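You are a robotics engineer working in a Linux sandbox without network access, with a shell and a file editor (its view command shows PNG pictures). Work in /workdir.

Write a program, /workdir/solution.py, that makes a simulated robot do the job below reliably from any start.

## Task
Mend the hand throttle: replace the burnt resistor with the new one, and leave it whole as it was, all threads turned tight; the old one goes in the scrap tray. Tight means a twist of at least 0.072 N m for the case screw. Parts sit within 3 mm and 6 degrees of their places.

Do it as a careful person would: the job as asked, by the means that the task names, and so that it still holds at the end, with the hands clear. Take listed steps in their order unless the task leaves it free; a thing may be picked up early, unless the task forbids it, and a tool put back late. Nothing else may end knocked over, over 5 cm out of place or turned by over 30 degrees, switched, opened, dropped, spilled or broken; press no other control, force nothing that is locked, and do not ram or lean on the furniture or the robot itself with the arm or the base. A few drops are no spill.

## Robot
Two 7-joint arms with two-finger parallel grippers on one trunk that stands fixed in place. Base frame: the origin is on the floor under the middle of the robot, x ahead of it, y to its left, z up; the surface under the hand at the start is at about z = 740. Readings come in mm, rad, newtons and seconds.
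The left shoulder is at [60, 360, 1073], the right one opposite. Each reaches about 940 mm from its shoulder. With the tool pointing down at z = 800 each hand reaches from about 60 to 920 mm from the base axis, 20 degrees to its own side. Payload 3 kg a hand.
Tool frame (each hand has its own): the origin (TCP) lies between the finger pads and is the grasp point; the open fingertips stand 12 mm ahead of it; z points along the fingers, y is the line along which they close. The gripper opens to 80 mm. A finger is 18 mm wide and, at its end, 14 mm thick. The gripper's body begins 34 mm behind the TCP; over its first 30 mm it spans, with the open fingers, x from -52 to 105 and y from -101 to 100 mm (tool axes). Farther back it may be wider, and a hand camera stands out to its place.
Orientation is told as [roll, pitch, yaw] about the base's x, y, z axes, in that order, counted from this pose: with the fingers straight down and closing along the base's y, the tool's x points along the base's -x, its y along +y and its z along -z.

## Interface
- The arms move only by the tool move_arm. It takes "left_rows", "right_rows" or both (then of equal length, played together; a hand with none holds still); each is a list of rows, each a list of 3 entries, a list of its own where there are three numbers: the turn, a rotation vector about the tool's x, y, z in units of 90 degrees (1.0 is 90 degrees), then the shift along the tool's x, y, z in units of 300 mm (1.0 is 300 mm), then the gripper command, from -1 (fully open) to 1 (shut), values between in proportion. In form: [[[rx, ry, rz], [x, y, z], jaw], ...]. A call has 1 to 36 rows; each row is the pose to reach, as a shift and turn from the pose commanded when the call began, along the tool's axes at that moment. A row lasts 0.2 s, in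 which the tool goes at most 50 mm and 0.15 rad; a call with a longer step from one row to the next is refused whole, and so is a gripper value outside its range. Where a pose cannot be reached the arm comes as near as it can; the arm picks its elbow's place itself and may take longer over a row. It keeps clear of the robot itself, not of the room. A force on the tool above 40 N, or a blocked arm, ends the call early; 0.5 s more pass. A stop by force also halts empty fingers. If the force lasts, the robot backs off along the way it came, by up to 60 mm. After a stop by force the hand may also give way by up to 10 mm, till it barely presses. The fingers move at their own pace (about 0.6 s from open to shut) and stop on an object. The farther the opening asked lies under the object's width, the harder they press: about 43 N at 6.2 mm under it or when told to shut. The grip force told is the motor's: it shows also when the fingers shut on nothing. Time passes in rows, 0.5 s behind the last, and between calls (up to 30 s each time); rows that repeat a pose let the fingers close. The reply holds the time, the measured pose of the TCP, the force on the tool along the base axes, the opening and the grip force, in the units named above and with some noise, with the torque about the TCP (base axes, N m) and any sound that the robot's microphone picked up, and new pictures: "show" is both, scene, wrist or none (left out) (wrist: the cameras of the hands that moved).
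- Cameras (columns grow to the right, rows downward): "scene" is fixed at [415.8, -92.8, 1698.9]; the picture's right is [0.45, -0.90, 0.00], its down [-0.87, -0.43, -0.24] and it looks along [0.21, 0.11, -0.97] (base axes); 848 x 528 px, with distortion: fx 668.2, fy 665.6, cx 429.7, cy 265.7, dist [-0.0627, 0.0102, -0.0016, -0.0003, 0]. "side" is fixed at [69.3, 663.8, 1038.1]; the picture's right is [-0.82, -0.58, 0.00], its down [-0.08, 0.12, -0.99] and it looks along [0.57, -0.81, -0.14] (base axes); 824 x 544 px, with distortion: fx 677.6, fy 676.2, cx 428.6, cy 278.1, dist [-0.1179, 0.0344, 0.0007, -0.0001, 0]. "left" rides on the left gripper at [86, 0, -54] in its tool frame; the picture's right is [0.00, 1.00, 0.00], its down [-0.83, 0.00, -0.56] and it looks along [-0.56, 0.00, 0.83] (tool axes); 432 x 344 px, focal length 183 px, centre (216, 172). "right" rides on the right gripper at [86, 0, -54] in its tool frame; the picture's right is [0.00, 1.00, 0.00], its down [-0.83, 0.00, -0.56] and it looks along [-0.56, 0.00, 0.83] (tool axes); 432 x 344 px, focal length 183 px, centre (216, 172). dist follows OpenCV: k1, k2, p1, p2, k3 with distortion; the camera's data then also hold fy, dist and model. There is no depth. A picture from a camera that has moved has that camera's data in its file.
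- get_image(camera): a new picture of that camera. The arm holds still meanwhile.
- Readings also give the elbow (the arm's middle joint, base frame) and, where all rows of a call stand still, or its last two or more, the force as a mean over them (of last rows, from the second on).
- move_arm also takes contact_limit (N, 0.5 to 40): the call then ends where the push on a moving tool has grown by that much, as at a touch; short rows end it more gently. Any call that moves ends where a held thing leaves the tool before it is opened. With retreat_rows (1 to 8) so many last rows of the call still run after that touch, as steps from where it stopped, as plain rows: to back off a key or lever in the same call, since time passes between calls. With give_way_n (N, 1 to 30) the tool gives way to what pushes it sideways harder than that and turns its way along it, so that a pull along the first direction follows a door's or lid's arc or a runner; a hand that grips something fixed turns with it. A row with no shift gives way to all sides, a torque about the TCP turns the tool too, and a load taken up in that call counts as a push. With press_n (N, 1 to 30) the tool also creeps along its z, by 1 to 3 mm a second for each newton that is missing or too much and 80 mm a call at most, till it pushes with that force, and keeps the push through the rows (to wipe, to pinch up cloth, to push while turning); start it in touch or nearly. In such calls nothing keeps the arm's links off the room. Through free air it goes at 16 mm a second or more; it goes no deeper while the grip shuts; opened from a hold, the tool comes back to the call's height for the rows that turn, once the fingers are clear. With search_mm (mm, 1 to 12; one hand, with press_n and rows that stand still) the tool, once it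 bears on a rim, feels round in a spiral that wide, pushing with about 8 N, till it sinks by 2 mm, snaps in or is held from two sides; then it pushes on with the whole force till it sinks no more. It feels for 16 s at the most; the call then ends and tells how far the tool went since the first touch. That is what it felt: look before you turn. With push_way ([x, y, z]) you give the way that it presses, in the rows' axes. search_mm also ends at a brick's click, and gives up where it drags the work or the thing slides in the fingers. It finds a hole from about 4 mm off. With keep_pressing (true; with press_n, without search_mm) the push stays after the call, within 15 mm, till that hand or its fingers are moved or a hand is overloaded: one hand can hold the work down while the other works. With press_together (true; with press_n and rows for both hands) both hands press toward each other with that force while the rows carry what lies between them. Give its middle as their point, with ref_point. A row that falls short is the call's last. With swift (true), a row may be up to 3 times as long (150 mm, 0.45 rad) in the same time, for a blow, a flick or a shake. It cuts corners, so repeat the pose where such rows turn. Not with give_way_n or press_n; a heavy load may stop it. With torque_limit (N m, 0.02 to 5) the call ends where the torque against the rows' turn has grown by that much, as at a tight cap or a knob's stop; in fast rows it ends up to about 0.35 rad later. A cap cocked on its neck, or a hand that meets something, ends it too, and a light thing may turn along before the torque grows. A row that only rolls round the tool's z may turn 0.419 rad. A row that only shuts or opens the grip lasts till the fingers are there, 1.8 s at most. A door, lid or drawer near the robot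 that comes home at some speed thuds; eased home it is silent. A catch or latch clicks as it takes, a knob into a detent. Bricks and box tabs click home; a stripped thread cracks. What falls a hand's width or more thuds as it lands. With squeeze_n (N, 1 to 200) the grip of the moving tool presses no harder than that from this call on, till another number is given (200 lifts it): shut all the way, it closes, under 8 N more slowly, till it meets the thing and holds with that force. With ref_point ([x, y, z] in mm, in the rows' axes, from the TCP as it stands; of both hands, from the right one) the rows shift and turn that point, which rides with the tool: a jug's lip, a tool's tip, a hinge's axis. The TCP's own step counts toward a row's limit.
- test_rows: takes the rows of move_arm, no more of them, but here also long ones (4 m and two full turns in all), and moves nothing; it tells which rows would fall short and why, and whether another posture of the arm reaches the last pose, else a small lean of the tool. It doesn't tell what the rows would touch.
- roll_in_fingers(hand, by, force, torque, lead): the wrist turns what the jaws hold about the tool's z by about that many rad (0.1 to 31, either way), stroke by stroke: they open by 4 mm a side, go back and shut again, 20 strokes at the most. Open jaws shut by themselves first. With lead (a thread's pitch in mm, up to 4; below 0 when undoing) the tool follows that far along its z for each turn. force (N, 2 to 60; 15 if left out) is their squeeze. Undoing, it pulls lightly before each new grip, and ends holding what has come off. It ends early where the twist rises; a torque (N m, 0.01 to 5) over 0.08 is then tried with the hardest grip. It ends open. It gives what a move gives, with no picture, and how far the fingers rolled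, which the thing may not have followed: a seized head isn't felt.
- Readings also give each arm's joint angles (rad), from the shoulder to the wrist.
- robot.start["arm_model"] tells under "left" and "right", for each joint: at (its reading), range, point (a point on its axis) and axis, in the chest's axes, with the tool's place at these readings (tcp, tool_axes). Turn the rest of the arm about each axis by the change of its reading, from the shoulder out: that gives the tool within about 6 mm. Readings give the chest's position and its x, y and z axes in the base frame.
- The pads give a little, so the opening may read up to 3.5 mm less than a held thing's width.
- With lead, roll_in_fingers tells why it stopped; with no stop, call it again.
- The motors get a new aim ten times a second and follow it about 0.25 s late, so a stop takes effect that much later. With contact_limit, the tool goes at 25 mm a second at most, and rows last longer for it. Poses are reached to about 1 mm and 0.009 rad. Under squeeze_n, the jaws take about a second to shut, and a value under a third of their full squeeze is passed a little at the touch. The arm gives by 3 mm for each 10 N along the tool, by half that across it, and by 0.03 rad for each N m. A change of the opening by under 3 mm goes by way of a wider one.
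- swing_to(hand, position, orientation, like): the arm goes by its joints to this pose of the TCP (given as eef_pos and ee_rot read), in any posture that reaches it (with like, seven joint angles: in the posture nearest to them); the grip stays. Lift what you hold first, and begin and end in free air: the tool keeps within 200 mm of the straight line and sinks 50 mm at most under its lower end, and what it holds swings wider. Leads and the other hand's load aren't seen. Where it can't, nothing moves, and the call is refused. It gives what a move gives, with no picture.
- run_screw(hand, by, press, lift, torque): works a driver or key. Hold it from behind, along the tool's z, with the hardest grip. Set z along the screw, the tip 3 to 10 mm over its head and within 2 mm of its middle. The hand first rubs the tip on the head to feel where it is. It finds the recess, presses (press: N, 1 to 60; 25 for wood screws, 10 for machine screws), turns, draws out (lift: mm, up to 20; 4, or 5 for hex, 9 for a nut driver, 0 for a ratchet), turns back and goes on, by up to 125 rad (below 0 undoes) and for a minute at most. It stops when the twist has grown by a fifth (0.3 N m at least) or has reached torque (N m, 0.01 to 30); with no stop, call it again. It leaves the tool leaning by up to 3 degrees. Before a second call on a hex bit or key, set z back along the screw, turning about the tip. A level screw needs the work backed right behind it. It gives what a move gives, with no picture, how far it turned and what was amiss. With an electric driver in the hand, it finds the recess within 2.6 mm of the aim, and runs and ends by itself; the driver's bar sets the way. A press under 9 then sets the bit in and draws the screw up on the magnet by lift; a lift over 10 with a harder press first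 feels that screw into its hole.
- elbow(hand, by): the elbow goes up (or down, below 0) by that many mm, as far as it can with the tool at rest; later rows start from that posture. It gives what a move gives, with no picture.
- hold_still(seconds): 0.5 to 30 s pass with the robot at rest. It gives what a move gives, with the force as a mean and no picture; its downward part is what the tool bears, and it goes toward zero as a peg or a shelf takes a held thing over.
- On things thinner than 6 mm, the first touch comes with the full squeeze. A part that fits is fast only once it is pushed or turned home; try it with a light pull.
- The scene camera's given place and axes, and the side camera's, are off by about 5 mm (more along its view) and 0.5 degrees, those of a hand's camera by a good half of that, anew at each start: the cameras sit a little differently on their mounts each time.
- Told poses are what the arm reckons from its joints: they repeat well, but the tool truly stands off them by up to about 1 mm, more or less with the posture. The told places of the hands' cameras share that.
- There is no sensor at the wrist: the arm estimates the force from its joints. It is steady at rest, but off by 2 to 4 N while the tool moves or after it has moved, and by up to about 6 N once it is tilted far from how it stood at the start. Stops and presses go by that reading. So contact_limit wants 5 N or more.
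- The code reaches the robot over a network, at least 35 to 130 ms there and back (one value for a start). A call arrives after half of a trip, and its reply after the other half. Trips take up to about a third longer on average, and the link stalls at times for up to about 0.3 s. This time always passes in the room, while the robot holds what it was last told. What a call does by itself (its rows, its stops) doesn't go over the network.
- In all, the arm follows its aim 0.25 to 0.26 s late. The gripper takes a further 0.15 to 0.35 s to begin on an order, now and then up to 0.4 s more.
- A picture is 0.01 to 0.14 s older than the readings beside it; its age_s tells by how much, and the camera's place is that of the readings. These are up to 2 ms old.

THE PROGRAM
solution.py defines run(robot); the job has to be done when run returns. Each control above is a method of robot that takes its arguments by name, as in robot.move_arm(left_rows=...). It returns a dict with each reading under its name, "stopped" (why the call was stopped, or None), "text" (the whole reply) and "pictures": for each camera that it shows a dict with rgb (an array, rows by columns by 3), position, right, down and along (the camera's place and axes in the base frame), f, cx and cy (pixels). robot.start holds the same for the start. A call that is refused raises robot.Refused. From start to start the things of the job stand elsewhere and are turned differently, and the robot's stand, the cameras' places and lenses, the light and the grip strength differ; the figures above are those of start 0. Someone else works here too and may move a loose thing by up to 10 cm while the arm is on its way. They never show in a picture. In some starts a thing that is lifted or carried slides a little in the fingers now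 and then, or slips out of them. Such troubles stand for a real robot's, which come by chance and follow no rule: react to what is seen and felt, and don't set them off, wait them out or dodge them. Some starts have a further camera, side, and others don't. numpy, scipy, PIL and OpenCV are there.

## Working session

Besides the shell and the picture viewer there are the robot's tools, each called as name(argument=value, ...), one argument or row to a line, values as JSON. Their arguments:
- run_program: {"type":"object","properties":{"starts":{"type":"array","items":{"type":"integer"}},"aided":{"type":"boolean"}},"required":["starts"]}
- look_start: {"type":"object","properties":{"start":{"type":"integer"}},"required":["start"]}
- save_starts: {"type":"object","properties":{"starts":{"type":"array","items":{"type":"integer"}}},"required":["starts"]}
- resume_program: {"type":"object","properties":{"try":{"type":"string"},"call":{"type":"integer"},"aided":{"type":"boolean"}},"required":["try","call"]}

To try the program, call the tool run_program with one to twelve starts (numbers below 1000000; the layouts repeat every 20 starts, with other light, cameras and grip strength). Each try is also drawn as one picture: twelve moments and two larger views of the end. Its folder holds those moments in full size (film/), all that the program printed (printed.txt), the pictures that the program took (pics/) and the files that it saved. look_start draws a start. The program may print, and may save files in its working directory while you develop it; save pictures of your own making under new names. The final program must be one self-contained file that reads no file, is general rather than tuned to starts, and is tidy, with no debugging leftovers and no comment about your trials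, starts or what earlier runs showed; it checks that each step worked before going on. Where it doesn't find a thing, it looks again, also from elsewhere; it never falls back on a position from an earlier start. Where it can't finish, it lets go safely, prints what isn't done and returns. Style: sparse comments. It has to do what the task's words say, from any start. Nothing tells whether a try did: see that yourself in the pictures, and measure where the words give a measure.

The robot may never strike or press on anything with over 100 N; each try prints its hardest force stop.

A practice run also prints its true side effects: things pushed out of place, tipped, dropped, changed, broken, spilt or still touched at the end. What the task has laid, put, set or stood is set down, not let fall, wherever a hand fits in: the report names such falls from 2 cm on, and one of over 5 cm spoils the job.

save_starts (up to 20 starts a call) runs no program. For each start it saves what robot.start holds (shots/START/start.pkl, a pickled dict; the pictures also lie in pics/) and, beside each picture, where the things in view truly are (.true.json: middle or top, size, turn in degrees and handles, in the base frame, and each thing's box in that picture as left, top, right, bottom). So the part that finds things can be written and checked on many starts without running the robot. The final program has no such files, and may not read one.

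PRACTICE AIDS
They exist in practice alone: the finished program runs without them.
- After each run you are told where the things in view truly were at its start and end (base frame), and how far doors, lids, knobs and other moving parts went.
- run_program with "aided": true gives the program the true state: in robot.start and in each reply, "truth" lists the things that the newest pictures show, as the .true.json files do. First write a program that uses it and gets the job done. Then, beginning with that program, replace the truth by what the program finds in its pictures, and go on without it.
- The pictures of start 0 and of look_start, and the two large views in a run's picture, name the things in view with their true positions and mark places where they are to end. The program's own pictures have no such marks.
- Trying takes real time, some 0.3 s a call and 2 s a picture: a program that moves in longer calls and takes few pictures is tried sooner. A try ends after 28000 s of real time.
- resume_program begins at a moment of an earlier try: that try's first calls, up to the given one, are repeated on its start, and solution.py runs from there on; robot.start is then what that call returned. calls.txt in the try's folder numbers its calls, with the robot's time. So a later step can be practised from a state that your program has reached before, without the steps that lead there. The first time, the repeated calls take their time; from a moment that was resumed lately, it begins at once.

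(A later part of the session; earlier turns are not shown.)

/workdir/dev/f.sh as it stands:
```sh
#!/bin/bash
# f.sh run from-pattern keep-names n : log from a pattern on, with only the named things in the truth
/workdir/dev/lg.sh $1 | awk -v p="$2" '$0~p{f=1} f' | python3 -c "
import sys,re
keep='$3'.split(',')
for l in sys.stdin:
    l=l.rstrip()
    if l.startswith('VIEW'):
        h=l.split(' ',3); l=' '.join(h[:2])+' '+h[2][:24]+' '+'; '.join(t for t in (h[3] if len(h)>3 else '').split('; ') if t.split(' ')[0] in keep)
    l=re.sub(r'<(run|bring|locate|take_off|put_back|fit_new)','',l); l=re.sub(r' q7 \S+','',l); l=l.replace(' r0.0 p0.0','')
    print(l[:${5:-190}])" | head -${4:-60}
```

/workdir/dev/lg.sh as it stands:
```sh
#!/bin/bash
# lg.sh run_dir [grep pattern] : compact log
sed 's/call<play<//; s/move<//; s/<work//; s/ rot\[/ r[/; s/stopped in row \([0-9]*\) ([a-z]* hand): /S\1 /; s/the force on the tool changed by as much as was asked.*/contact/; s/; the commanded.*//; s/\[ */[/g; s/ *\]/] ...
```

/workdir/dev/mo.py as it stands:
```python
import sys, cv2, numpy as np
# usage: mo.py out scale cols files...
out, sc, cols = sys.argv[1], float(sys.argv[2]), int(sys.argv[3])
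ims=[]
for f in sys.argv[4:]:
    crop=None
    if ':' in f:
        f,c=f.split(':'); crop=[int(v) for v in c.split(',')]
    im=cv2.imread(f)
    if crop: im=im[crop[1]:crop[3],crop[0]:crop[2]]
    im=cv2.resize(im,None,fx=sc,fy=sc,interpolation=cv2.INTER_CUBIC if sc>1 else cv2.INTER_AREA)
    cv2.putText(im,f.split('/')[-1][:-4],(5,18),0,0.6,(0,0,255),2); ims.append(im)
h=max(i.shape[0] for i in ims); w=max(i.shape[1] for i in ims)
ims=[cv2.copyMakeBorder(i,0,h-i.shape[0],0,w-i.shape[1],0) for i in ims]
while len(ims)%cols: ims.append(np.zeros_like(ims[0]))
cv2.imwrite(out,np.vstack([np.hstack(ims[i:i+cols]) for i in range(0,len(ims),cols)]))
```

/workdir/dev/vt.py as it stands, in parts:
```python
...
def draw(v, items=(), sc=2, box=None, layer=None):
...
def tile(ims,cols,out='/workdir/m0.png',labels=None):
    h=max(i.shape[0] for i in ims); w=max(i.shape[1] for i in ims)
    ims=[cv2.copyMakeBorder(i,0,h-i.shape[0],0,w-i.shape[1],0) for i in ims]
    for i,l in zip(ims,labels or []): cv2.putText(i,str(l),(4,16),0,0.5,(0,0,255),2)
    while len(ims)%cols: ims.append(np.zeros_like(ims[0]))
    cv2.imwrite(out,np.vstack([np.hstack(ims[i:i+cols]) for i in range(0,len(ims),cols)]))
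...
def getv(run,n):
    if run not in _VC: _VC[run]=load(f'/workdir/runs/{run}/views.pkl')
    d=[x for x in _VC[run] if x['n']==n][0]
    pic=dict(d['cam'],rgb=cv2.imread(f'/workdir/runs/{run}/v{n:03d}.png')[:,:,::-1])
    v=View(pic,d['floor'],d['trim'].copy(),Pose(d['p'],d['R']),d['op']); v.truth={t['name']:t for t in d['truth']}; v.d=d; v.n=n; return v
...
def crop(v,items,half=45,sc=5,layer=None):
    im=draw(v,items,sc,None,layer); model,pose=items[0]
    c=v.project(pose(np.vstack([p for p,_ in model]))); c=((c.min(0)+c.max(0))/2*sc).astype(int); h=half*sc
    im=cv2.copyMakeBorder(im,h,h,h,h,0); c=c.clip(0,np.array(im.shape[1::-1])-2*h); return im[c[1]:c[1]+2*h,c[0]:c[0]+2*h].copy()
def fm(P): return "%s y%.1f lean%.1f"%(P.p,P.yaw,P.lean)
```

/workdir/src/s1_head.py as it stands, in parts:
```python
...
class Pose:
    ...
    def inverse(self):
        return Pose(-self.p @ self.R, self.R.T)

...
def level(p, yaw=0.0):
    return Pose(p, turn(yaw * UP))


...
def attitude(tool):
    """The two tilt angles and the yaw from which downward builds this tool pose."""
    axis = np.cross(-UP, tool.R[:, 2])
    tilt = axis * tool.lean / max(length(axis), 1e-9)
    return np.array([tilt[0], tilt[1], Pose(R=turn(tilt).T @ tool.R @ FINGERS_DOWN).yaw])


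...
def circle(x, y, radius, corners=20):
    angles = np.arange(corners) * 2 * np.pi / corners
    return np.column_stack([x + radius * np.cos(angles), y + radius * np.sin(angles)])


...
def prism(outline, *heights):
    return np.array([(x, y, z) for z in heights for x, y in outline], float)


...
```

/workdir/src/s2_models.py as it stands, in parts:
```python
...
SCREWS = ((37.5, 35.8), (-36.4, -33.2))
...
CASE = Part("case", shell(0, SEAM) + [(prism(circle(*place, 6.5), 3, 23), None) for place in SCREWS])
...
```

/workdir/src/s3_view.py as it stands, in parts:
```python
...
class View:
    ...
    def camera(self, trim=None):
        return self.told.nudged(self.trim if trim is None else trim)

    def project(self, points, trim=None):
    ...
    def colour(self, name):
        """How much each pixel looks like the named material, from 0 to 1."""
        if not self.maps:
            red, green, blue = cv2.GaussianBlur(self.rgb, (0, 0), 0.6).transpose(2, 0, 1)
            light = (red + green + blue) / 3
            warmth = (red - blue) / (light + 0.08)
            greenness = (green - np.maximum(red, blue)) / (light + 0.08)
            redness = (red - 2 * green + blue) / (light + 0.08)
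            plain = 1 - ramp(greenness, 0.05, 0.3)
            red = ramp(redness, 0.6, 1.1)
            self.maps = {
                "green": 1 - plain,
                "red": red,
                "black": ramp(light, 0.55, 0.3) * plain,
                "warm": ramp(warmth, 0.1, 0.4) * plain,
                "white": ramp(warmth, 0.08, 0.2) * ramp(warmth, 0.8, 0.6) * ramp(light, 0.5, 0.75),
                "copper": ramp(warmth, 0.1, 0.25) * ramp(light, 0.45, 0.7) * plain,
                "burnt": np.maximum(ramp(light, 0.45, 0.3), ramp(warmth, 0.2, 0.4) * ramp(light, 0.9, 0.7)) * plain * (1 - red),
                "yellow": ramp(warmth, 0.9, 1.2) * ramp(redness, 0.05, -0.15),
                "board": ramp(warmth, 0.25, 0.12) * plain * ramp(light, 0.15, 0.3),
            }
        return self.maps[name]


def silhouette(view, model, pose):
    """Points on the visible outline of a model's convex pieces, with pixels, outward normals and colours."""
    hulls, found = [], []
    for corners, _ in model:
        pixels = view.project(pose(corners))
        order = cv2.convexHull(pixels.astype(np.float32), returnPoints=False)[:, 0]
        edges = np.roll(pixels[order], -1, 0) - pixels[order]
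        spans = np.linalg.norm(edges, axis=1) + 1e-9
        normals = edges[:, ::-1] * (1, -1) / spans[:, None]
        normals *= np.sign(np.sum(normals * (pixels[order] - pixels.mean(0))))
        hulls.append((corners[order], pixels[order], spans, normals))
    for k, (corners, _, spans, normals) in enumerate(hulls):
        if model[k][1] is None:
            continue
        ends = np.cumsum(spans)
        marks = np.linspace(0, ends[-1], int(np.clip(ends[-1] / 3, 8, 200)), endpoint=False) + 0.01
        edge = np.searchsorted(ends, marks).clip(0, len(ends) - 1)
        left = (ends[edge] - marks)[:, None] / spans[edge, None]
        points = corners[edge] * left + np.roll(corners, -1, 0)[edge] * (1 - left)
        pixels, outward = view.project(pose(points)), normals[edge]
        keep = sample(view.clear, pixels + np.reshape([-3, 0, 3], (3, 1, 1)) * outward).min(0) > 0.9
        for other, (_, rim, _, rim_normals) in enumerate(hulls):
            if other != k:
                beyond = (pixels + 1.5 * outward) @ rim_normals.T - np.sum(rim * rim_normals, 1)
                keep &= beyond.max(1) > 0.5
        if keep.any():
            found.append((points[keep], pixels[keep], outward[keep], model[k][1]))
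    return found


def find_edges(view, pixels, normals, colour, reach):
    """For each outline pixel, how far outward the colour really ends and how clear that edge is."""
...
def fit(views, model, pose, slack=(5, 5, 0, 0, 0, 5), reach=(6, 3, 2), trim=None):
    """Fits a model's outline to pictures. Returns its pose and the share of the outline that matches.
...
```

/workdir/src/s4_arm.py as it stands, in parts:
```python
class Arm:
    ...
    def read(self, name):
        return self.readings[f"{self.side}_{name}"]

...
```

View /workdir/m0.png

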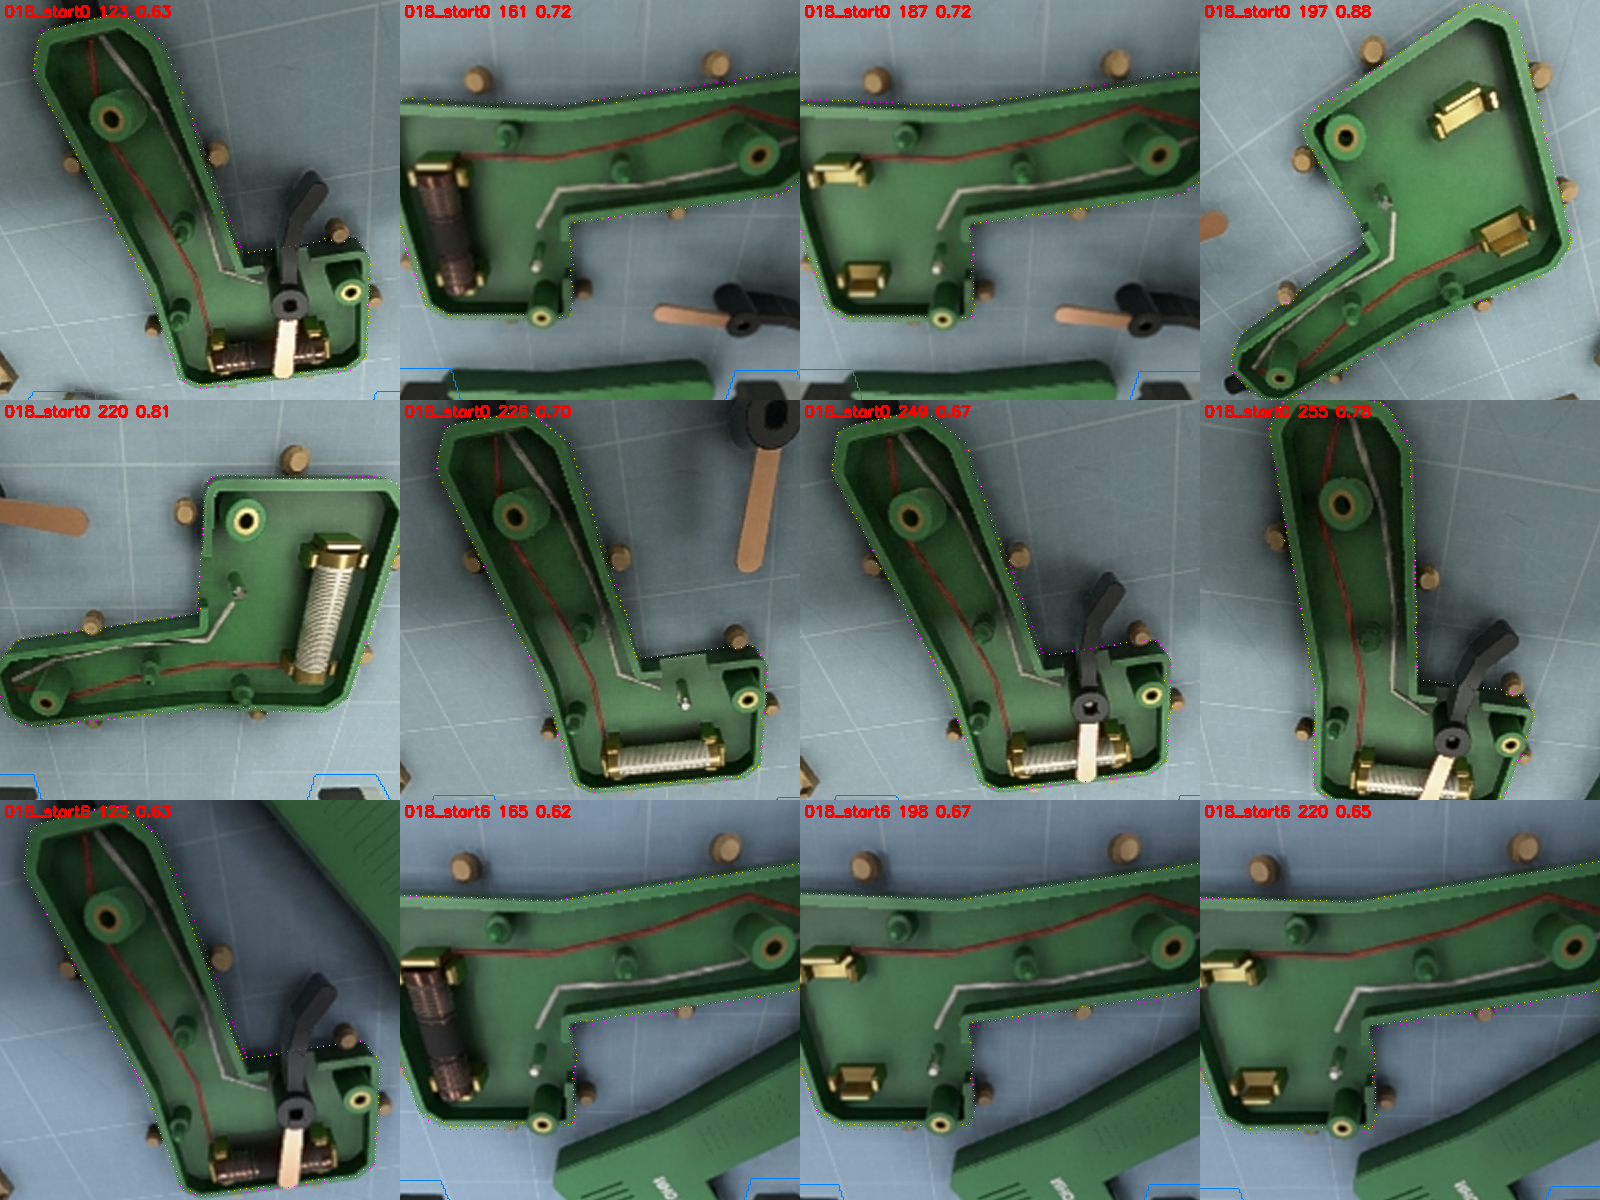

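```bash
cd /workdir; cat > dev/t9.py <<'E'
exec(open('/workdir/dev/vt.py').read())
import re
V=[]
for run in ['018_start0','018_start1','018_start2','018_start6','018_start17','018_start3']:
    k=0
    for l in open(f'/workdir/runs/{run}/log.txt'):
        m=re.match(r"  FIT find_case\S* \['case'\] \[(\d+)\] \[(.*?)\] r\S+ p\S+ y(\S+) m(\S+)",l)
        if m and float(m[4])>.5 and k<6:
            k+=1
            n=int(m[1]); P=level([float(x) for x in m[2].split()],float(m[3])); v=getv(run,n)
            Q,mt=fit([v],CASE.pieces,P,(5,5,10,0,0,5),(3,2,2))
            off=np.concatenate([find_edges(v,px,nn,c,2)[0] for _,px,nn,c in silhouette(v,CASE.pieces,P)])
            print(run,n,v.d['side'],round(attitude(v.tool)[2]),fm(P),m[4],'| zfree',Q.p,round(mt,2),'median off px %.2f'%np.median(off), 'floor %.2f'%v.d['floor'],v.trim)
E
python3 dev/t9.py; dev/lg.sh 018_start0 | grep -E 'FIT (calib|find_case.*throttle)' | cut -c1-200
```

```text
018_start0 123 left -10 [541.23  76.02   0.  ] y0.4 lean0.0 0.63 | zfree [540.91  75.04  -2.3 ] 0.7 median off px -0.31 floor 746.00 [ 0.4  -0.85 -2.3  -0.2  -0.12 -0.08]
018_start0 161 right 91 [540.14  76.51   0.  ] y0.4 lean0.0 0.72 | zfree [539.81  76.33   0.67] 0.76 median off px -0.07 floor 746.50 [-0.68 -0.87 -0.9   0.13  0.08 -0.06]
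018_start0 187 right 90 [539.85  76.9    0.  ] y0.4 lean0.0 0.72 | zfree [539.69  76.8    0.37] 0.77 median off px -0.15 floor 746.50 [-0.68 -0.87 -0.9   0.13  0.08 -0.06]
018_start0 197 left -120 [541.87  75.93   0.  ] y-0.1 lean0.0 0.88 | zfree [541.72  76.01   0.37] 0.92 median off px 0.02 floor 746.00 [ 0.4  -0.85 -2.3  -0.2  -0.12 -0.08]
018_start0 220 left -90 [541.8   75.81   0.  ] y-0.4 lean0.0 0.81 | zfree [541.77  75.83   0.04] 0.82 median off px -0.16 floor 746.00 [ 0.4  -0.85 -2.3  -0.2  -0.12 -0.08]
018_start0 226 left -8 [541.2   75.63   0.  ] y-0.0 lean0.0 0.70 | zfree [540.87  74.75  -2.22] 0.8 median off px -0.34 floor 746.00 [ 0.4  -0.85 -2.3  -0.2  -0.12 -0.08]
018_start1 122 left -10 [588.77  22.9    0.  ] y0.3 lean0.0 0.70 | zfree [588.68  22.78  -0.38] 0.71 median off px -0.13 floor 746.20 [-0.72 -0.33  1.51  0.28 -0.23  0.22]
018_start1 160 right 90 [588.64  25.83   0.  ] y0.1 lean0.0 0.58 | zfree [588.84  25.94  -0.4 ] 0.6 median off px -0.18 floor 746.10 [ 2.52  2.76 -0.38  0.    0.08  0.12]
018_start1 187 right 90 [587.75  26.69   0.  ] y-0.3 lean0.0 0.65 | zfree [587.38  26.58   0.64] 0.66 median off px -0.12 floor 746.10 [ 2.52  2.76 -0.38  0.    0.08  0.12]
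018_start1 196 left -45 [587.88  24.17   0.  ] y-0.4 lean0.0 0.85 | zfree [587.82  24.08  -0.22] 0.88 median off px -0.11 floor 746.20 [-0.72 -0.33  1.51  0.28 -0.23  0.22]
018_start1 226 left -39 [575.    11.56   0.  ] y-2.3 lean0.0 0.81 | zfree [574.99  11.55  -0.01] 0.82 median off px -0.07 floor 746.20 [-0.72 -0.33  1.51  0.28 -0.23  0.22]
018_start1 249 left -92 [575.55  11.38   0.  ] y-2.7 lean0.0 0.87 | zfree [575.52  11.38   0.04] 0.87 median off px -0.08 floor 746.20 [-0.72 -0.33  1.51  0.28 -0.23  0.22]
018_start2 123 left -9 [537.91  75.55   0.  ] y0.2 lean0.0 0.69 | zfree [537.51  74.68  -2.29] 0.75 median off px -0.29 floor 746.10 [-0.43  3.24  1.55 -0.15 -0.16  0.09]
018_start2 160 right 91 [537.77  78.18   0.  ] y0.4 lean0.0 0.61 | zfree [538.16  78.38  -0.76] 0.6 median off px -0.24 floor 745.50 [ 3.39  1.38 -1.63  0.13 -0.16 -0.  ]
018_start2 194 right 90 [537.54  77.62   0.  ] y0.5 lean0.0 0.64 | zfree [537.53  77.6    0.15] 0.64 median off px -0.12 floor 745.50 [ 3.39  1.38 -1.63  0.13 -0.16 -0.  ]
018_start2 215 right 90 [537.58  77.17   0.  ] y0.4 lean0.0 0.65 | zfree [537.59  77.2    0.01] 0.65 median off px -0.17 floor 745.50 [ 3.39  1.38 -1.63  0.13 -0.16 -0.  ]
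018_start2 224 left -83 [538.23  76.55   0.  ] y-0.0 lean0.0 0.88 | zfree [538.44  76.41  -0.33] 0.88 median off px -0.20 floor 746.10 [-0.43  3.24  1.55 -0.15 -0.16  0.09]
018_start2 235 left -81 [537.94  76.62   0.  ] y-0.1 lean0.0 0.89 | zfree [537.96  76.63  -0.02] 0.89 median off px -0.09 floor 746.10 [-0.43  3.24  1.55 -0.15 -0.16  0.09]
018_start6 123 right -10 [739.49 -23.88   0.  ] y0.1 lean0.0 0.63 | zfree [739.23 -24.72  -1.81] 0.63 median off px -0.37 floor 745.90 [ 1.33 -1.09  7.06 -0.3  -0.13  0.29]
018_start6 165 right 90 [740.04 -21.77   0.  ] y0.0 lean0.0 0.62 | zfree [739.87 -21.83   0.29] 0.61 median off px -0.15 floor 745.90 [ 1.33 -1.09  7.06 -0.3  -0.13  0.29]
018_start6 198 right 90 [739.98 -22.16   0.  ] y-0.0 lean0.0 0.67 | zfree [739.82 -22.22   0.3 ] 0.64 median off px -0.12 floor 745.90 [ 1.33 -1.09  7.06 -0.3  -0.13  0.29]
018_start6 220 right 90 [739.96 -21.85   0.  ] y-0.1 lean0.0 0.65 | zfree [739.71 -21.93   0.39] 0.64 median off px -0.11 floor 745.90 [ 1.33 -1.09  7.06 -0.3  -0.13  0.29]
018_start6 228 right -23 [739.39 -23.61   0.  ] y0.0 lean0.0 0.80 | zfree [739.43 -23.56   0.14] 0.79 median off px -0.07 floor 745.90 [ 1.33 -1.09  7.06 -0.3  -0.13  0.29]
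018_start6 254 right -21 [739.71 -23.65   0.  ] y-0.0 lean0.0 0.79 | zfree [739.44 -23.87  -0.58] 0.89 median off px -0.16 floor 745.90 [ 1.33 -1.09  7.06 -0.3  -0.13  0.29]
018_start17 120 left -9 [741.01  74.48   0.  ] y1.0 lean0.0 0.70 | zfree [740.67  74.1   -1.02] 0.73 median off px -0.39 floor 746.00 [ 2.91 -0.1  -2.59  0.1  -0.29 -0.03]
018_start17 158 left -89 [741.56  75.12   0.  ] y-0.4 lean0.0 0.89 | zfree [741.57  75.1   -0.05] 0.92 median off px -0.13 floor 746.00 [ 2.91 -0.1  -2.59  0.1  -0.29 -0.03]
018_start17 185 right 89 [740.68  74.87   0.  ] y0.2 lean0.0 0.71 | zfree [741.54  76.05  -3.41] 0.75 median off px -0.27 floor 746.30 [ 0.08  1.7  -7.17 -0.08  0.31  0.06]
018_start17 207 right 89 [740.67  74.97   0.  ] y0.2 lean0.0 0.73 | zfree [740.86  75.8   -2.5 ] 0.76 median off px -0.20 floor 746.30 [ 0.08  1.7  -7.17 -0.08  0.31  0.06]
018_start17 223 left -88 [741.28  75.15   0.  ] y-0.3 lean0.0 0.78 | zfree [741.64  74.84  -0.85] 0.9 median off px -0.20 floor 746.00 [ 2.91 -0.1  -2.59  0.1  -0.29 -0.03]
018_start17 234 left -90 [741.27  74.98   0.  ] y-0.4 lean0.0 0.87 | zfree [741.35  74.87  -0.28] 0.87 median off px -0.13 floor 746.00 [ 2.91 -0.1  -2.59  0.1  -0.29 -0.03]
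018_start3 119 left -10 [691.63  24.92   0.  ] y0.2 lean0.0 0.68 | zfree [691.25  24.07  -1.83] 0.72 median off px -0.11 floor 746.20 [ 3.78 -0.34  2.56  0.22  0.21 -0.21]
018_start3 134 left -15 [691.54  24.83   0.  ] y0.2 lean0.0 0.78 | zfree [691.54  24.85   0.02] 0.8 median off px -0.07 floor 746.20 [ 3.78 -0.34  2.56  0.22  0.21 -0.21]
018_start3 149 left -15 [691.3   24.97   0.  ] y0.2 lean0.0 0.77 | zfree [691.19  24.81  -0.38] 0.77 median off px -0.10 floor 746.20 [ 3.78 -0.34  2.56  0.22  0.21 -0.21]
018_start3 164 left -15 [691.38  24.94   0.  ] y0.3 lean0.0 0.77 | zfree [691.26  24.81  -0.34] 0.82 median off px -0.12 floor 746.20 [ 3.78 -0.34  2.56  0.22  0.21 -0.21]
018_start3 179 left -15 [691.26  24.8    0.  ] y0.3 lean0.0 0.78 | zfree [691.15  24.66  -0.32] 0.85 median off px -0.07 floor 746.20 [ 3.78 -0.34  2.56  0.22  0.21 -0.21]
018_start3 194 left -15 [690.7   23.64   0.  ] y0.2 lean0.0 0.82 | zfree [690.78  23.92   0.5 ] 0.78 median off px -0.05 floor 746.20 [ 3.78 -0.34  2.56  0.22  0.21 -0.21]
 FIT calibrate ['throttle'] [12, 14, 16, 18] [538.91 75.65 0.] r0.0 p0.0 y0.37 m0.91 delta [-2.26 0.75 0.] r0.0 p0.0 y0.24 
 FIT calibrate ['throttle'] [26, 28, 30, 32] [540.63 75.23 0.] r0.0 p0.0 y0.04 m0.94 delta [1.72 -0.43 0.] r0.0 p0.0 y-0.33 
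 FIT find_case<undo_screws ['throttle'] [34] [540.6 75.34 0.] r0.0 p0.0 y0.08 m0.94 delta [-0.03 0.11 0.] r0.0 p0.0 y0.04 
 FIT find_case<undo_screws ['throttle'] [62] [540.95 75.56 0.] r0.0 p0.0 y-0.56 m0.94 delta [0.35 0.22 0.] r0.0 p0.0 y-0.64 
 FIT find_case<bring ['throttle'] [93] [541.35 76. 0.] r0.0 p0.0 y0.29 m0.96 delta [0.4 0.44 0.] r0.0 p0.0 y0.85 
 FIT find_case<bring ['throttle'] [279] [541. 74.94 0.] r0.0 p0.0 y-0.06 m0.91 delta [0.29 -0.69 0.] r0.0 p0.0 y0.05 
 FIT find_case<run_in ['throttle'] [281] [541.21 74.93 0.] r0.0 p0.0 y-0.06 m0.94 delta [0.2 -0.01 0.] r0.0 p0.0 y0.00 
 FIT find_case<run_in ['throttle'] [308] [540.9 74.27 0.] r0.0 p0.0 y-0.02 m0.91 delta [-0.3 -0.66 0.] r0.0 p0.0 y0.04 
 FIT find_case ['throttle'] [335] [540.45 74.74 0.] r0.0 p0.0 y0.33 m0.93 delta [-0.46 0.46 0.] r0.0 p0.0 y0.35 
```

```bash
cd /workdir; cat > dev/t10.py <<'E'
exec(open('/workdir/dev/vt.py').read())
import re
ims=[];lab=[]
for run,n,P in [('018_start1',160,level((588.64,25.83,0),0.1)),('018_start0',226,level((541.2,75.63,0),0.0))]:
    v=getv(run,n)
    im=draw(v,[(CASE.pieces,P)],6)
    c=v.project(P(CASE.corners)); lo=((c.min(0)-8)*6).astype(int).clip(0); hi=((c.max(0)+8)*6).astype(int)
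    ims.append(im[lo[1]:hi[1],lo[0]:hi[0]]); print(ims[-1].shape)
cv2.imwrite('m0.png',ims[0]); cv2.imwrite('m1.png',ims[1])
E
python3 dev/t10.py
```

```text
(870, 1480, 3)
(1243, 1089, 3)
```

View /workdir/m0.png

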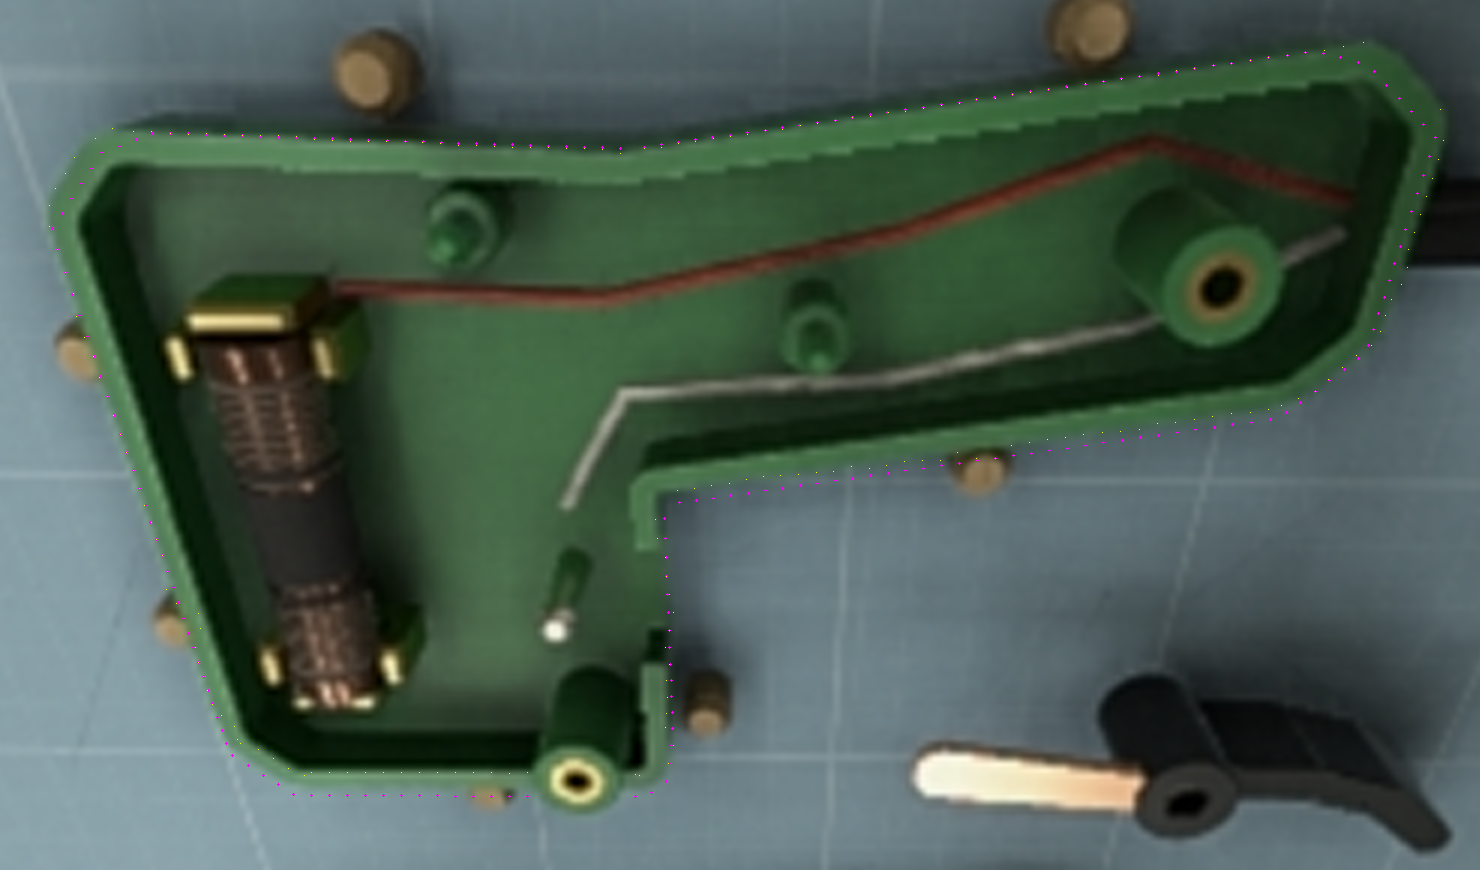

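```bash
cd /workdir; sed -i 's/"green": 1 - plain,/"green": 1 - plain,\n                "plain": plain,/; s/np.clip(ends\[-1\] \/ 3, 8, 200)/np.clip(ends[-1] \/ 3, 16, 200)/' src/s3_view.py
cat > dev/t11.py <<'E'
exec(open('/workdir/dev/vt.py').read())
import re
RINGS=[(prism(circle(*p,3.7),23),"plain") for p in SCREWS]
ims=[];lab=[]
def backp(v,P,px,z):
    c=v.camera(); d=c.R@np.array([(px[0]-v.picture['cx'])/v.picture['f'],(px[1]-v.picture['cy'])/v.picture['f'],1]); return P.inverse(c.p+d*(z-c.p[2])/d[2])
for run in ['018_start0','018_start1','018_start2','018_start6','018_start8','018_start17','018_start3']:
    k=0
    for l in open(f'/workdir/runs/{run}/log.txt'):
        m=re.match(r"  FIT find_case\S* \['case'\] \[(\d+)\] \[(.*?)\] r\S+ p\S+ y(\S+) m(\S+)",l)
        if m and float(m[4])>.57 and k<7:
            k+=1
            n=int(m[1]); P=level([float(x) for x in m[2].split()],float(m[3])); v=getv(run,n)
            Q,mt=fit([v],RINGS,P,reach=(3,2,2))
            rr=[ (Q.inverse*fit([v],[r],Q,(5,5,0,0,0,0),(2,2))[0]).p[:2] for r in RINGS]
            c=v.project(Q((38.5,11.5,22))); x,y=np.round(c).astype(int); w=v.rgb[y-5:y+6,x-5:x+6,0]; w=np.maximum(w-0.6*w.max()-0.4*np.median(w),0)
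            px=np.array([(w.sum(0)*np.arange(x-5,x+6)).sum(),(w.sum(1)*np.arange(y-5,y+6)).sum()])/w.sum()
            print(run[4:],n,v.d['side'][0],round(attitude(v.tool)[2]),'rings',Q.p[:2],'%.1f'%Q.yaw,'m%.2f'%mt,'d',(Q.p-P.p)[:2],'resA',rr[0],'pin',backp(v,Q,px,22)[:2],'outl',backp(v,P,px,22)[:2])
            if run in('018_start0','018_start1'): ims.append(crop(v,[(RINGS[:1],Q),([(prism(circle(38.5,11.5,2),22),'plain')],Q)],25,5)); lab.append(f'{run} {n}')
tile(ims,7,labels=lab)
E
python3 dev/t11.py
```

```text
start0 123 l -10 rings [541.5   76.11] 0.4 m0.94 d [0.27 0.09] resA [-0.22 -0.14] pin [40.29 13.51] outl [40.58 13.55]
start0 161 r 91 rings [539.75  75.73] -0.9 m0.81 d [-0.39 -0.78] resA [-0.55 -0.4 ] pin [38.52 12.46] outl [38.39 10.82]
start0 187 r 90 rings [539.33  75.81] -0.7 m0.66 d [-0.52 -1.09] resA [-0.18 -0.15] pin [38.84 12.59] outl [38.56 10.73]
start0 197 l -120 rings [540.7   76.43] -1.1 m0.75 d [-1.17  0.5 ] resA [0.01 0.01] pin [40.03  7.73] outl [38.98  7.57]
start0 220 l -90 rings [542.2   74.86] 0.6 m0.84 d [ 0.4  -0.95] resA [0.02 0.02] pin [36.04 10.79] outl [36.26 10.45]
start0 226 l -8 rings [541.51  75.75] -0.2 m0.97 d [0.31 0.12] resA [-0.1  -0.06] pin [37.53 11.53] outl [37.86 11.55]
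start0 249 l -10 rings [541.31  75.6 ] -0.1 m0.97 d [0.37 0.05] resA [-0.34 -0.18] pin [38.53 11.75] outl [38.94 11.64]
start1 122 l -10 rings [588.91  22.87] 0.2 m0.94 d [ 0.14 -0.03] resA [-0.77 -0.51] pin [38.3 11.8] outl [38.46 11.71]
start1 160 r 90 rings [588.44  23.47] -0.6 m0.81 d [-0.2  -2.36] resA [-0.26 -0.3 ] pin [38.42 12.  ] outl [38.34  9.19]
start1 187 r 90 rings [587.43  24.6 ] -1.1 m0.78 d [-0.32 -2.09] resA [-0.5  -0.38] pin [38.41 11.97] outl [38.26  9.36]
start1 196 l -45 rings [588.08  24.02] -0.5 m0.88 d [ 0.2  -0.15] resA [-0.  0.] pin [37.84 12.09] outl [38.08 11.86]
start1 226 l -39 rings [575.25  11.48] -2.5 m0.88 d [ 0.25 -0.08] resA [-0.03 -0.01] pin [37.97 12.04] outl [38.27 11.84]
start1 249 l -92 rings [575.79  10.43] -1.6 m0.84 d [ 0.24 -0.95] resA [0.03 0.03] pin [36.6  12.66] outl [36.62 12.46]
start1 276 l -93 rings [575.97  10.95] -1.2 m0.75 d [ 0.28 -0.81] resA [0.02 0.02] pin [37.1  11.18] outl [37.18 11.14]
start2 123 l -9 rings [538.    75.62] 0.0 m0.81 d [0.09 0.07] resA [-0.61 -0.32] pin [37.9  11.56] outl [38.02 11.54]
start2 160 r 91 rings [537.79  75.51] -0.6 m0.75 d [ 0.02 -2.67] resA [-0.93 -0.41] pin [37.91 12.59] outl [38.12  9.27]
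start2 194 r 90 rings [537.27  75.36] -0.6 m0.75 d [-0.27 -2.26] resA [-0.97 -0.48] pin [38.06 12.26] outl [38.    9.29]
start2 215 r 90 rings [537.7   74.84] -0.4 m0.69 d [ 0.12 -2.33] resA [-1.17 -0.51] pin [37.64 12.38] outl [37.93  9.49]
start2 224 l -83 rings [538.64  75.75] 1.0 m0.84 d [ 0.41 -0.8 ] resA [0.1  0.07] pin [36.   13.98] outl [36.16 13.81]
start2 235 l -81 rings [538.56  75.9 ] 1.1 m0.75 d [ 0.62 -0.72] resA [0.03 0.03] pin [36.07 13.62] outl [36.42 13.59]
start2 246 l -81 rings [537.99  76.3 ] -0.0 m0.72 d [-0.01 -0.03] resA [0.04 0.03] pin [36.93 13.83] outl [36.94 13.75]
start6 123 r -10 rings [739.82 -23.87] -0.2 m0.81 d [0.33 0.01] resA [0.26 0.09] pin [37.83 10.68] outl [38.22 10.49]
start6 165 r 90 rings [739.78 -24.07] -0.6 m0.81 d [-0.26 -2.3 ] resA [-0.46 -0.37] pin [38.37 11.87] outl [38.22  9.16]
start6 198 r 90 rings [739.93 -24.28] -0.5 m0.81 d [-0.05 -2.12] resA [-0.46 -0.63] pin [38.18 11.72] outl [38.23  9.28]
start6 220 r 90 rings [739.69 -23.78] -0.7 m0.72 d [-0.27 -1.93] resA [-0.28 -0.53] pin [38.34 11.75] outl [38.2   9.41]
start6 228 r -23 rings [739.64 -23.68] -0.1 m1.00 d [ 0.25 -0.07] resA [0.28 0.09] pin [38.07 11.82] outl [38.34 11.69]
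start6 254 r -21 rings [739.94 -23.68] -0.2 m1.00 d [ 0.23 -0.03] resA [0.15 0.03] pin [37.89 11.84] outl [38.15 11.71]
start6 277 r 90 rings [739.37 -24.39] -0.2 m0.81 d [-0.18 -2.18] resA [-0.36 -0.55] pin [38.31 11.8 ] outl [38.23  9.26]
start8 119 l -9 rings [689.88  74.88] 0.9 m0.84 d [ 0.27 -0.02] resA [-0.46 -0.28] pin [37.78 12.11] outl [38.08 11.98]
start8 157 l -89 rings [690.44  74.15] 1.3 m0.78 d [ 0.75 -0.71] resA [0.06 0.05] pin [36.87 11.26] outl [37.43 11.17]
start8 184 r 90 rings [690.35  73.35] -1.0 m0.62 d [ 0.95 -1.16] resA [-1.6  -0.84] pin [37.37 11.88] outl [38.48 10.23]
start8 206 r 89 rings [690.24  73.41] -1.0 m0.56 d [ 0.7  -1.19] resA [-1.25 -0.58] pin [37.6 12. ] outl [38.45 10.34]
start8 214 r -8 rings [690.24  74.47] -0.7 m0.75 d [0.4  0.12] resA [0.7  0.39] pin [37.43 11.94] outl [37.9  11.84]
start8 276 l -6 rings [681.37 183.42] -0.7 m0.53 d [-1.47  0.35] resA [-0.09 -0.04] pin [40.5   8.72] outl [38.99  9.16]
start8 305 l -7 rings [678.21 174.62] -1.3 m0.56 d [-2.66  0.49] resA [-0.07  0.06] pin [41.45  8.93] outl [38.87  9.02]
start17 120 l -9 rings [741.32  74.45] 0.8 m0.97 d [ 0.31 -0.03] resA [-0.4  -0.17] pin [38.44 11.87] outl [38.79 11.68]
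start17 158 l -89 rings [742.01  74.23] 0.9 m0.84 d [ 0.45 -0.89] resA [0.01 0.01] pin [36.87 12.35] outl [37.03 12.33]
start17 185 r 89 rings [741.04  73.22] 0.2 m0.73 d [ 0.36 -1.65] resA [0. 0.] pin [37.2 11.5] outl [37.54  9.88]
start17 207 r 89 rings [740.96  73.25] 0.4 m0.60 d [ 0.29 -1.72] resA [0. 0.] pin [37.8  11.88] outl [38.05 10.27]
start17 223 l -88 rings [741.94  74.19] 0.9 m0.88 d [ 0.66 -0.96] resA [-0.02 -0.01] pin [36.38 12.31] outl [36.79 12.1 ]
start17 234 l -90 rings [740.95  75.02] -0.5 m0.78 d [-0.32  0.04] resA [-0.02 -0.01] pin [36.32  9.77] outl [36.01  9.74]
start17 245 l -90 rings [741.09  75.01] -0.8 m0.81 d [-0.43  0.17] resA [ 0. -0.] pin [35.89  8.41] outl [35.5   8.37]
start3 119 l -10 rings [691.82  24.98] 0.1 m1.00 d [0.19 0.06] resA [-0.3 -0.2] pin [38.14 11.66] outl [38.35 11.65]
start3 134 l -15 rings [691.75  24.84] 0.2 m0.97 d [0.21 0.01] resA [-0.02 -0.07] pin [38.17 11.91] outl [38.4  11.86]
start3 149 l -15 rings [691.49  24.99] 0.0 m0.97 d [0.19 0.02] resA [-0.16 -0.09] pin [38.12 11.83] outl [38.34 11.75]
start3 164 l -15 rings [691.68  24.96] 0.1 m1.00 d [0.3  0.02] resA [0.1 0.1] pin [38.27 11.94] outl [38.61 11.86]
start3 179 l -15 rings [691.56  24.85] 0.1 m1.00 d [0.3  0.05] resA [ 0.01 -0.02] pin [38.25 11.8 ] outl [38.6  11.69]
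start3 194 l -15 rings [691.08  23.83] 0.1 m0.91 d [0.38 0.19] resA [0.21 0.2 ] pin [38.57 11.85] outl [38.98 11.93]
start3 209 l -15 rings [691.72  25.15] 0.1 m0.97 d [0.14 0.03] resA [-0.09 -0.06] pin [38.1  11.84] outl [38.26 11.8 ]
```

View /workdir/m0.png

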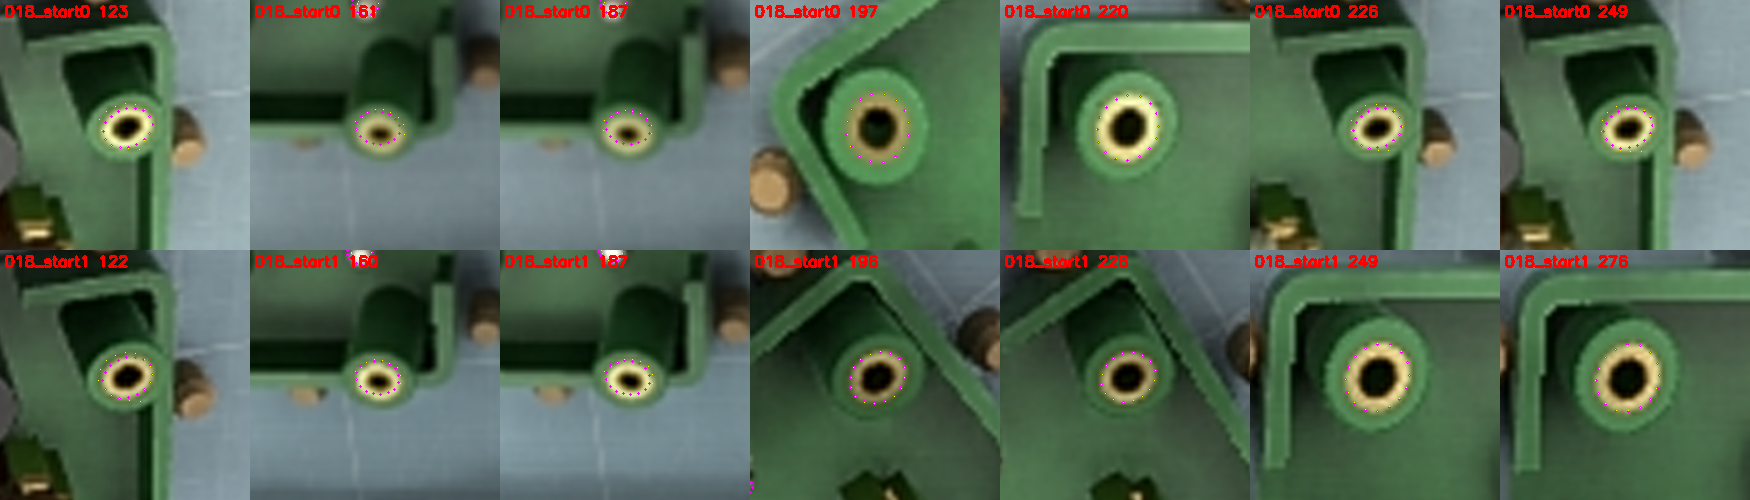

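```bash
cd /workdir; sed -i '/"plain": plain,/d; s/np.clip(ends\[-1\] \/ 3, 16, 200)/np.clip(ends[-1] \/ 3, 8, 200)/' src/s3_view.py; dev/f.sh 018_start7 '= undo_screws' cover,case 62 170 | grep -v -E 'SPOT|look_at'
```

```text
 = undo_screws t=219 #84
#85 223.2 l go<travel p[673.9 39.9 90.] r[-0.1 -0.1 -62.2] F[-0.4 -0.9 0.8] op79.9 gf0
#87 225.6 l go<travel p[691.6 73.9 89.7] r[0. 0.1 7.8] F[0.1 -1.2 -0.4] op79.9 gf0
 FIT measure ['cover'] [86, 88] [642.63 76.22 0.41] r-0.3 p0.5 y0.78 m0.84 delta [0.91 1.18 0.41] r-0.3 p0.5 y0.62
 = measure cover [642.63 76.22 0.41] r-0.3 p0.5 y0.78 t=226 #88
#89 226.5 l go<travel p[681.5 73.6 84.6] r[0. 0. 7.5] F[0. -0.5 -0.2] op79.9 gf0
 FIT find_case ['throttle'] [90] [642.13 75.58 0.] y1.03 m0.94 delta [0.4 0.54 0.] y0.87
 = find_case throttle t=226 #90
#91 227.9 l go<travel p[680.3 175.5 199.5] r[-0.1 -0.1 0.7] F[-0.4 0. -0.2] op79.9 gf0
#93 230.1 l go<travel p[684.7 105.3 150.] r[-0.1 0.1 -59.1] F[-1.1 0.9 0.1] op79.9 gf0
 = free_place cover [652.13 215.58 -13.] y1.03 t=230 #94
#95 232.7 l go<travel p[639.8 47.4 61.2] r[0.1 -0.2 8.6] F[-1.2 0.1 1.1] op45.9 gf0
#96 233.4 l go<pick p[640.1 46.9 47.7] r[0. -0.2 8.3] F[-1.1 -0.6 0.7] op45.9 gf0
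#97 235.0 l feel<pick p[639.5 46.7 33.4] r[0.1 -0.2 8.3] F[-0.3 -0.8 0.] op45.9 gf0
 = feel 0.01 t=235 #97
#98 236.6 l grip<pick p[639.5 47.2 33.5] r[-0.1 0.2 8.3] F[0.2 -0.6 -0.3] op38.9 gf24
VIEW 99 check_hold<pick<ta cover [657, 71, 767] y-89; case [651, 71, 757] y-89
 FIT check_hold<pick ['cover'] [99] [641.41 75.64 0.29] r-0.4 p-0.2 y1.12 m0.71 delta [-0.54 -0.1 0.32] r-0.2 p-0.6 y0.09
 = check_hold 1.57 t=237 #99
#100 238.8 l go<pick p[639.5 47.2 51.7] r[-0.1 0.1 8.3] F[-0.4 -0.8 -0.5] op0.0 gf18 ['S3 the held thing left the tool
 TROUBLE pick the cover slipped out of the fingers
#101 239.9 l grip<let_go<recover p[639.5 47.2 51.6] r[-0.1 0.1 8.3] F[-0.6 -1. -0.3] op45.9 gf0
#102 241.1 l go<let_go p[639.7 47.2 76.2] r[-0.1 0.1 8.3] F[-0.2 -0.3 -0.5] op45.9 gf0
 = let_go t=241 #102
 = recover t=241 #102
#103 243.4 l go<travel p[674.5 41.3 89.7] r[0.1 0.3 -61.6] F[-0.3 -0.8 0.4] op79.9 gf0
#105 245.8 l go<travel p[692.1 75.9 89.9] r[-0.2 0.1 8.7] F[-0.4 0.6 0.2] op79.9 gf0
 FIT measure ['cover'] [104, 106] [641.61 75.62 0.93] r-1.2 p0.7 y0.91 m0.77 delta [-0.32 -0.07 -17.25] r-1.0 p0.4 y-0.12
 = measure cover [641.61 75.62 0.93] r-1.2 p0.7 y0.91 t=246 #106
#107 246.7 l go<travel p[682.6 74.4 85.] r[-0.1 0.1 8.6] F[0.1 -0.6 0.8] op79.9 gf0
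 FIT find_case ['throttle'] [108] [642.72 75.17 0.] y1.28 m0.90 delta [0.58 -0.42 0.] y0.24
 = find_case throttle t=247 #108
#109 248.2 l go<travel p[680.3 176.2 199.5] r[0. 0.2 1.3] F[-0.7 -0.6 0.2] op79.9 gf0
#111 250.4 l go<travel p[684.6 104.9 150.1] r[0. 0.1 -59.1] F[-1.6 -0.1 0.] op79.9 gf0
 = free_place cover [652.72 215.17 -13.] y1.28 t=250 #112
#113 253.0 l go<travel p[640.2 46.7 61.1] r[0. 0.1 8.9] F[-1.3 0.1 0.4] op45.9 gf0
#114 253.7 l go<pick p[640.4 46.1 47.8] r[-0.1 0.1 8.6] F[-0.7 -0.6 1.1] op45.9 gf0
#115 255.3 l feel<pick p[640. 47.1 33.3] r[0. 0.2 8.6] F[-0.9 0. 0.] op45.9 gf0
 = feel -0.11 t=255 #115
#116 257.0 l grip<pick p[639.9 46.9 33.3] r[0. 0.1 8.6] F[-0.9 0.1 0.1] op38.9 gf23
VIEW 117 check_hold<pick<ta cover [657, 71, 767] y-89; case [651, 71, 757] y-89
 FIT check_hold<pick ['cover'] [117] [641.4 75.48 0.67] r0.0 p-0.2 y1.31 m0.68 delta [-1.19 -0.08 0.66] r-0.0 p-0.1 y0.04
 = check_hold 1.52 t=257 #117
#118 258.2 l go<pick p[640.4 47.6 50.6] r[0. 0.1 8.6] F[0.4 0.7 -1.9] op38.9 gf23
VIEW 119 check_hold<pick<ta cover [657, 71, 784] y-89; case [650, 71, 766] y-90 t5
 FIT check_hold<pick ['cover'] [119] [642.31 76.21 17.78] r0.0 p-0.1 y1.26 m0.65 delta [-0.79 -0.06 0.47] r0.0 p-0.0 y-0.01
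 = check_hold 0.95 t=258 #119
 = pick cover t=258 #119
#120 259.9 l go<travel p[650.1 186.5 51.6] r[-0.2 0.3 8.7] F[-1. -0.4 -0.8] op38.9 gf23
VIEW 121 check_hold<lay_down<brin cover [667, 210, 785] y-90 t1; case [665, 179, 763] y-117 t7
 FIT check_hold<lay_down ['cover'] [121] [652.04 214.63 19.14] r0.2 p-0.1 y0.39 m0.65 delta [-0.63 -0.41 0.96] r0.4 p-0.1 y-1.00
 = check_hold 2.71 t=260 #121
```

```bash
cd /workdir; python3 dev/mo.py m0.png 1.2 3 runs/018_start7/v117.png runs/018_start7/v119.png runs/018_start0/v104.png; dev/lg.sh 018_start7 | grep -E '= (head_rise|feel_cover|touch)'; for s in 0 1 2 3 6 8 17; do dev/lg.sh 018_start$s | grep -E '= (head_rise)' | cut -d' ' -f4 | tr '\n' ' '; echo; done; grep -l "left the tool" runs/01[78]*/log.txt; grep -h -B3 "left the tool" runs/017_start0/log.txt | cut -c1-170
```

```text
 = touch -3.06 t=14 #7
 = touch -0.10 t=39 #21
 = touch 0.20 t=59 #36
 = feel_cover 0.20 t=59 #36
 = touch 2.40 t=133 #56
 = head_rise 4.70 t=134 #57
 = touch 0.20 t=140 #62
 = feel_cover 0.20 t=140 #62
 = touch 2.10 t=218 #83
 = head_rise 4.40 t=219 #84
4.80 4.30 -0.00 -0.10 
4.90 5.10 
4.50 4.60 
4.59 4.60 
4.40 4.80 -0.10 0.10 
4.80 4.80 
4.50 4.70 
runs/017_start0/log.txt
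runs/018_start7/log.txt
VIEW 100 in_hand<pick<take_cover_off<work new [652, -21, 753] y-127 t0; trigger [576, 92, 760] y-90 t2; cover [557, 72, 787] y-90 t0; screw [579, 112, 791] y-2 t0; screw 
  FIT in_hand<pick ['cover'] [100] [541.33  75.93  20.7 ] r-0.0 p-0.5 y0.43 m0.75 delta [ 0.41 -0.44  1.01] r-0.0 p-0.5 y0.16 
  = pick [-6.48 27.96 33.88] r-180.0 p0.1 y-172.48 t=243 #100
#101 246.2 l call<play<move<go<travel p[547.8 186.3  54.6] rot[0.4 0.3 7.7] F[1.2 1.2 0.3] op0.0 gf8 q7 0.79 ['stopped in row 6 (left hand): the held thing left the tool;
  TROUBLE put the left arm was stopped: stopped in row 6 (left hand): the held thing left the tool; the commanded pose is now the measured one
  TROUBLE take_cover_off the left arm was stopped: stopped in row 6 (left hand): the held thing left the tool; the commanded pose is now the measured one
  TROUBLE work the left arm was stopped: stopped in row 6 (left hand): the held thing left the tool; the commanded pose is now the measured one
```

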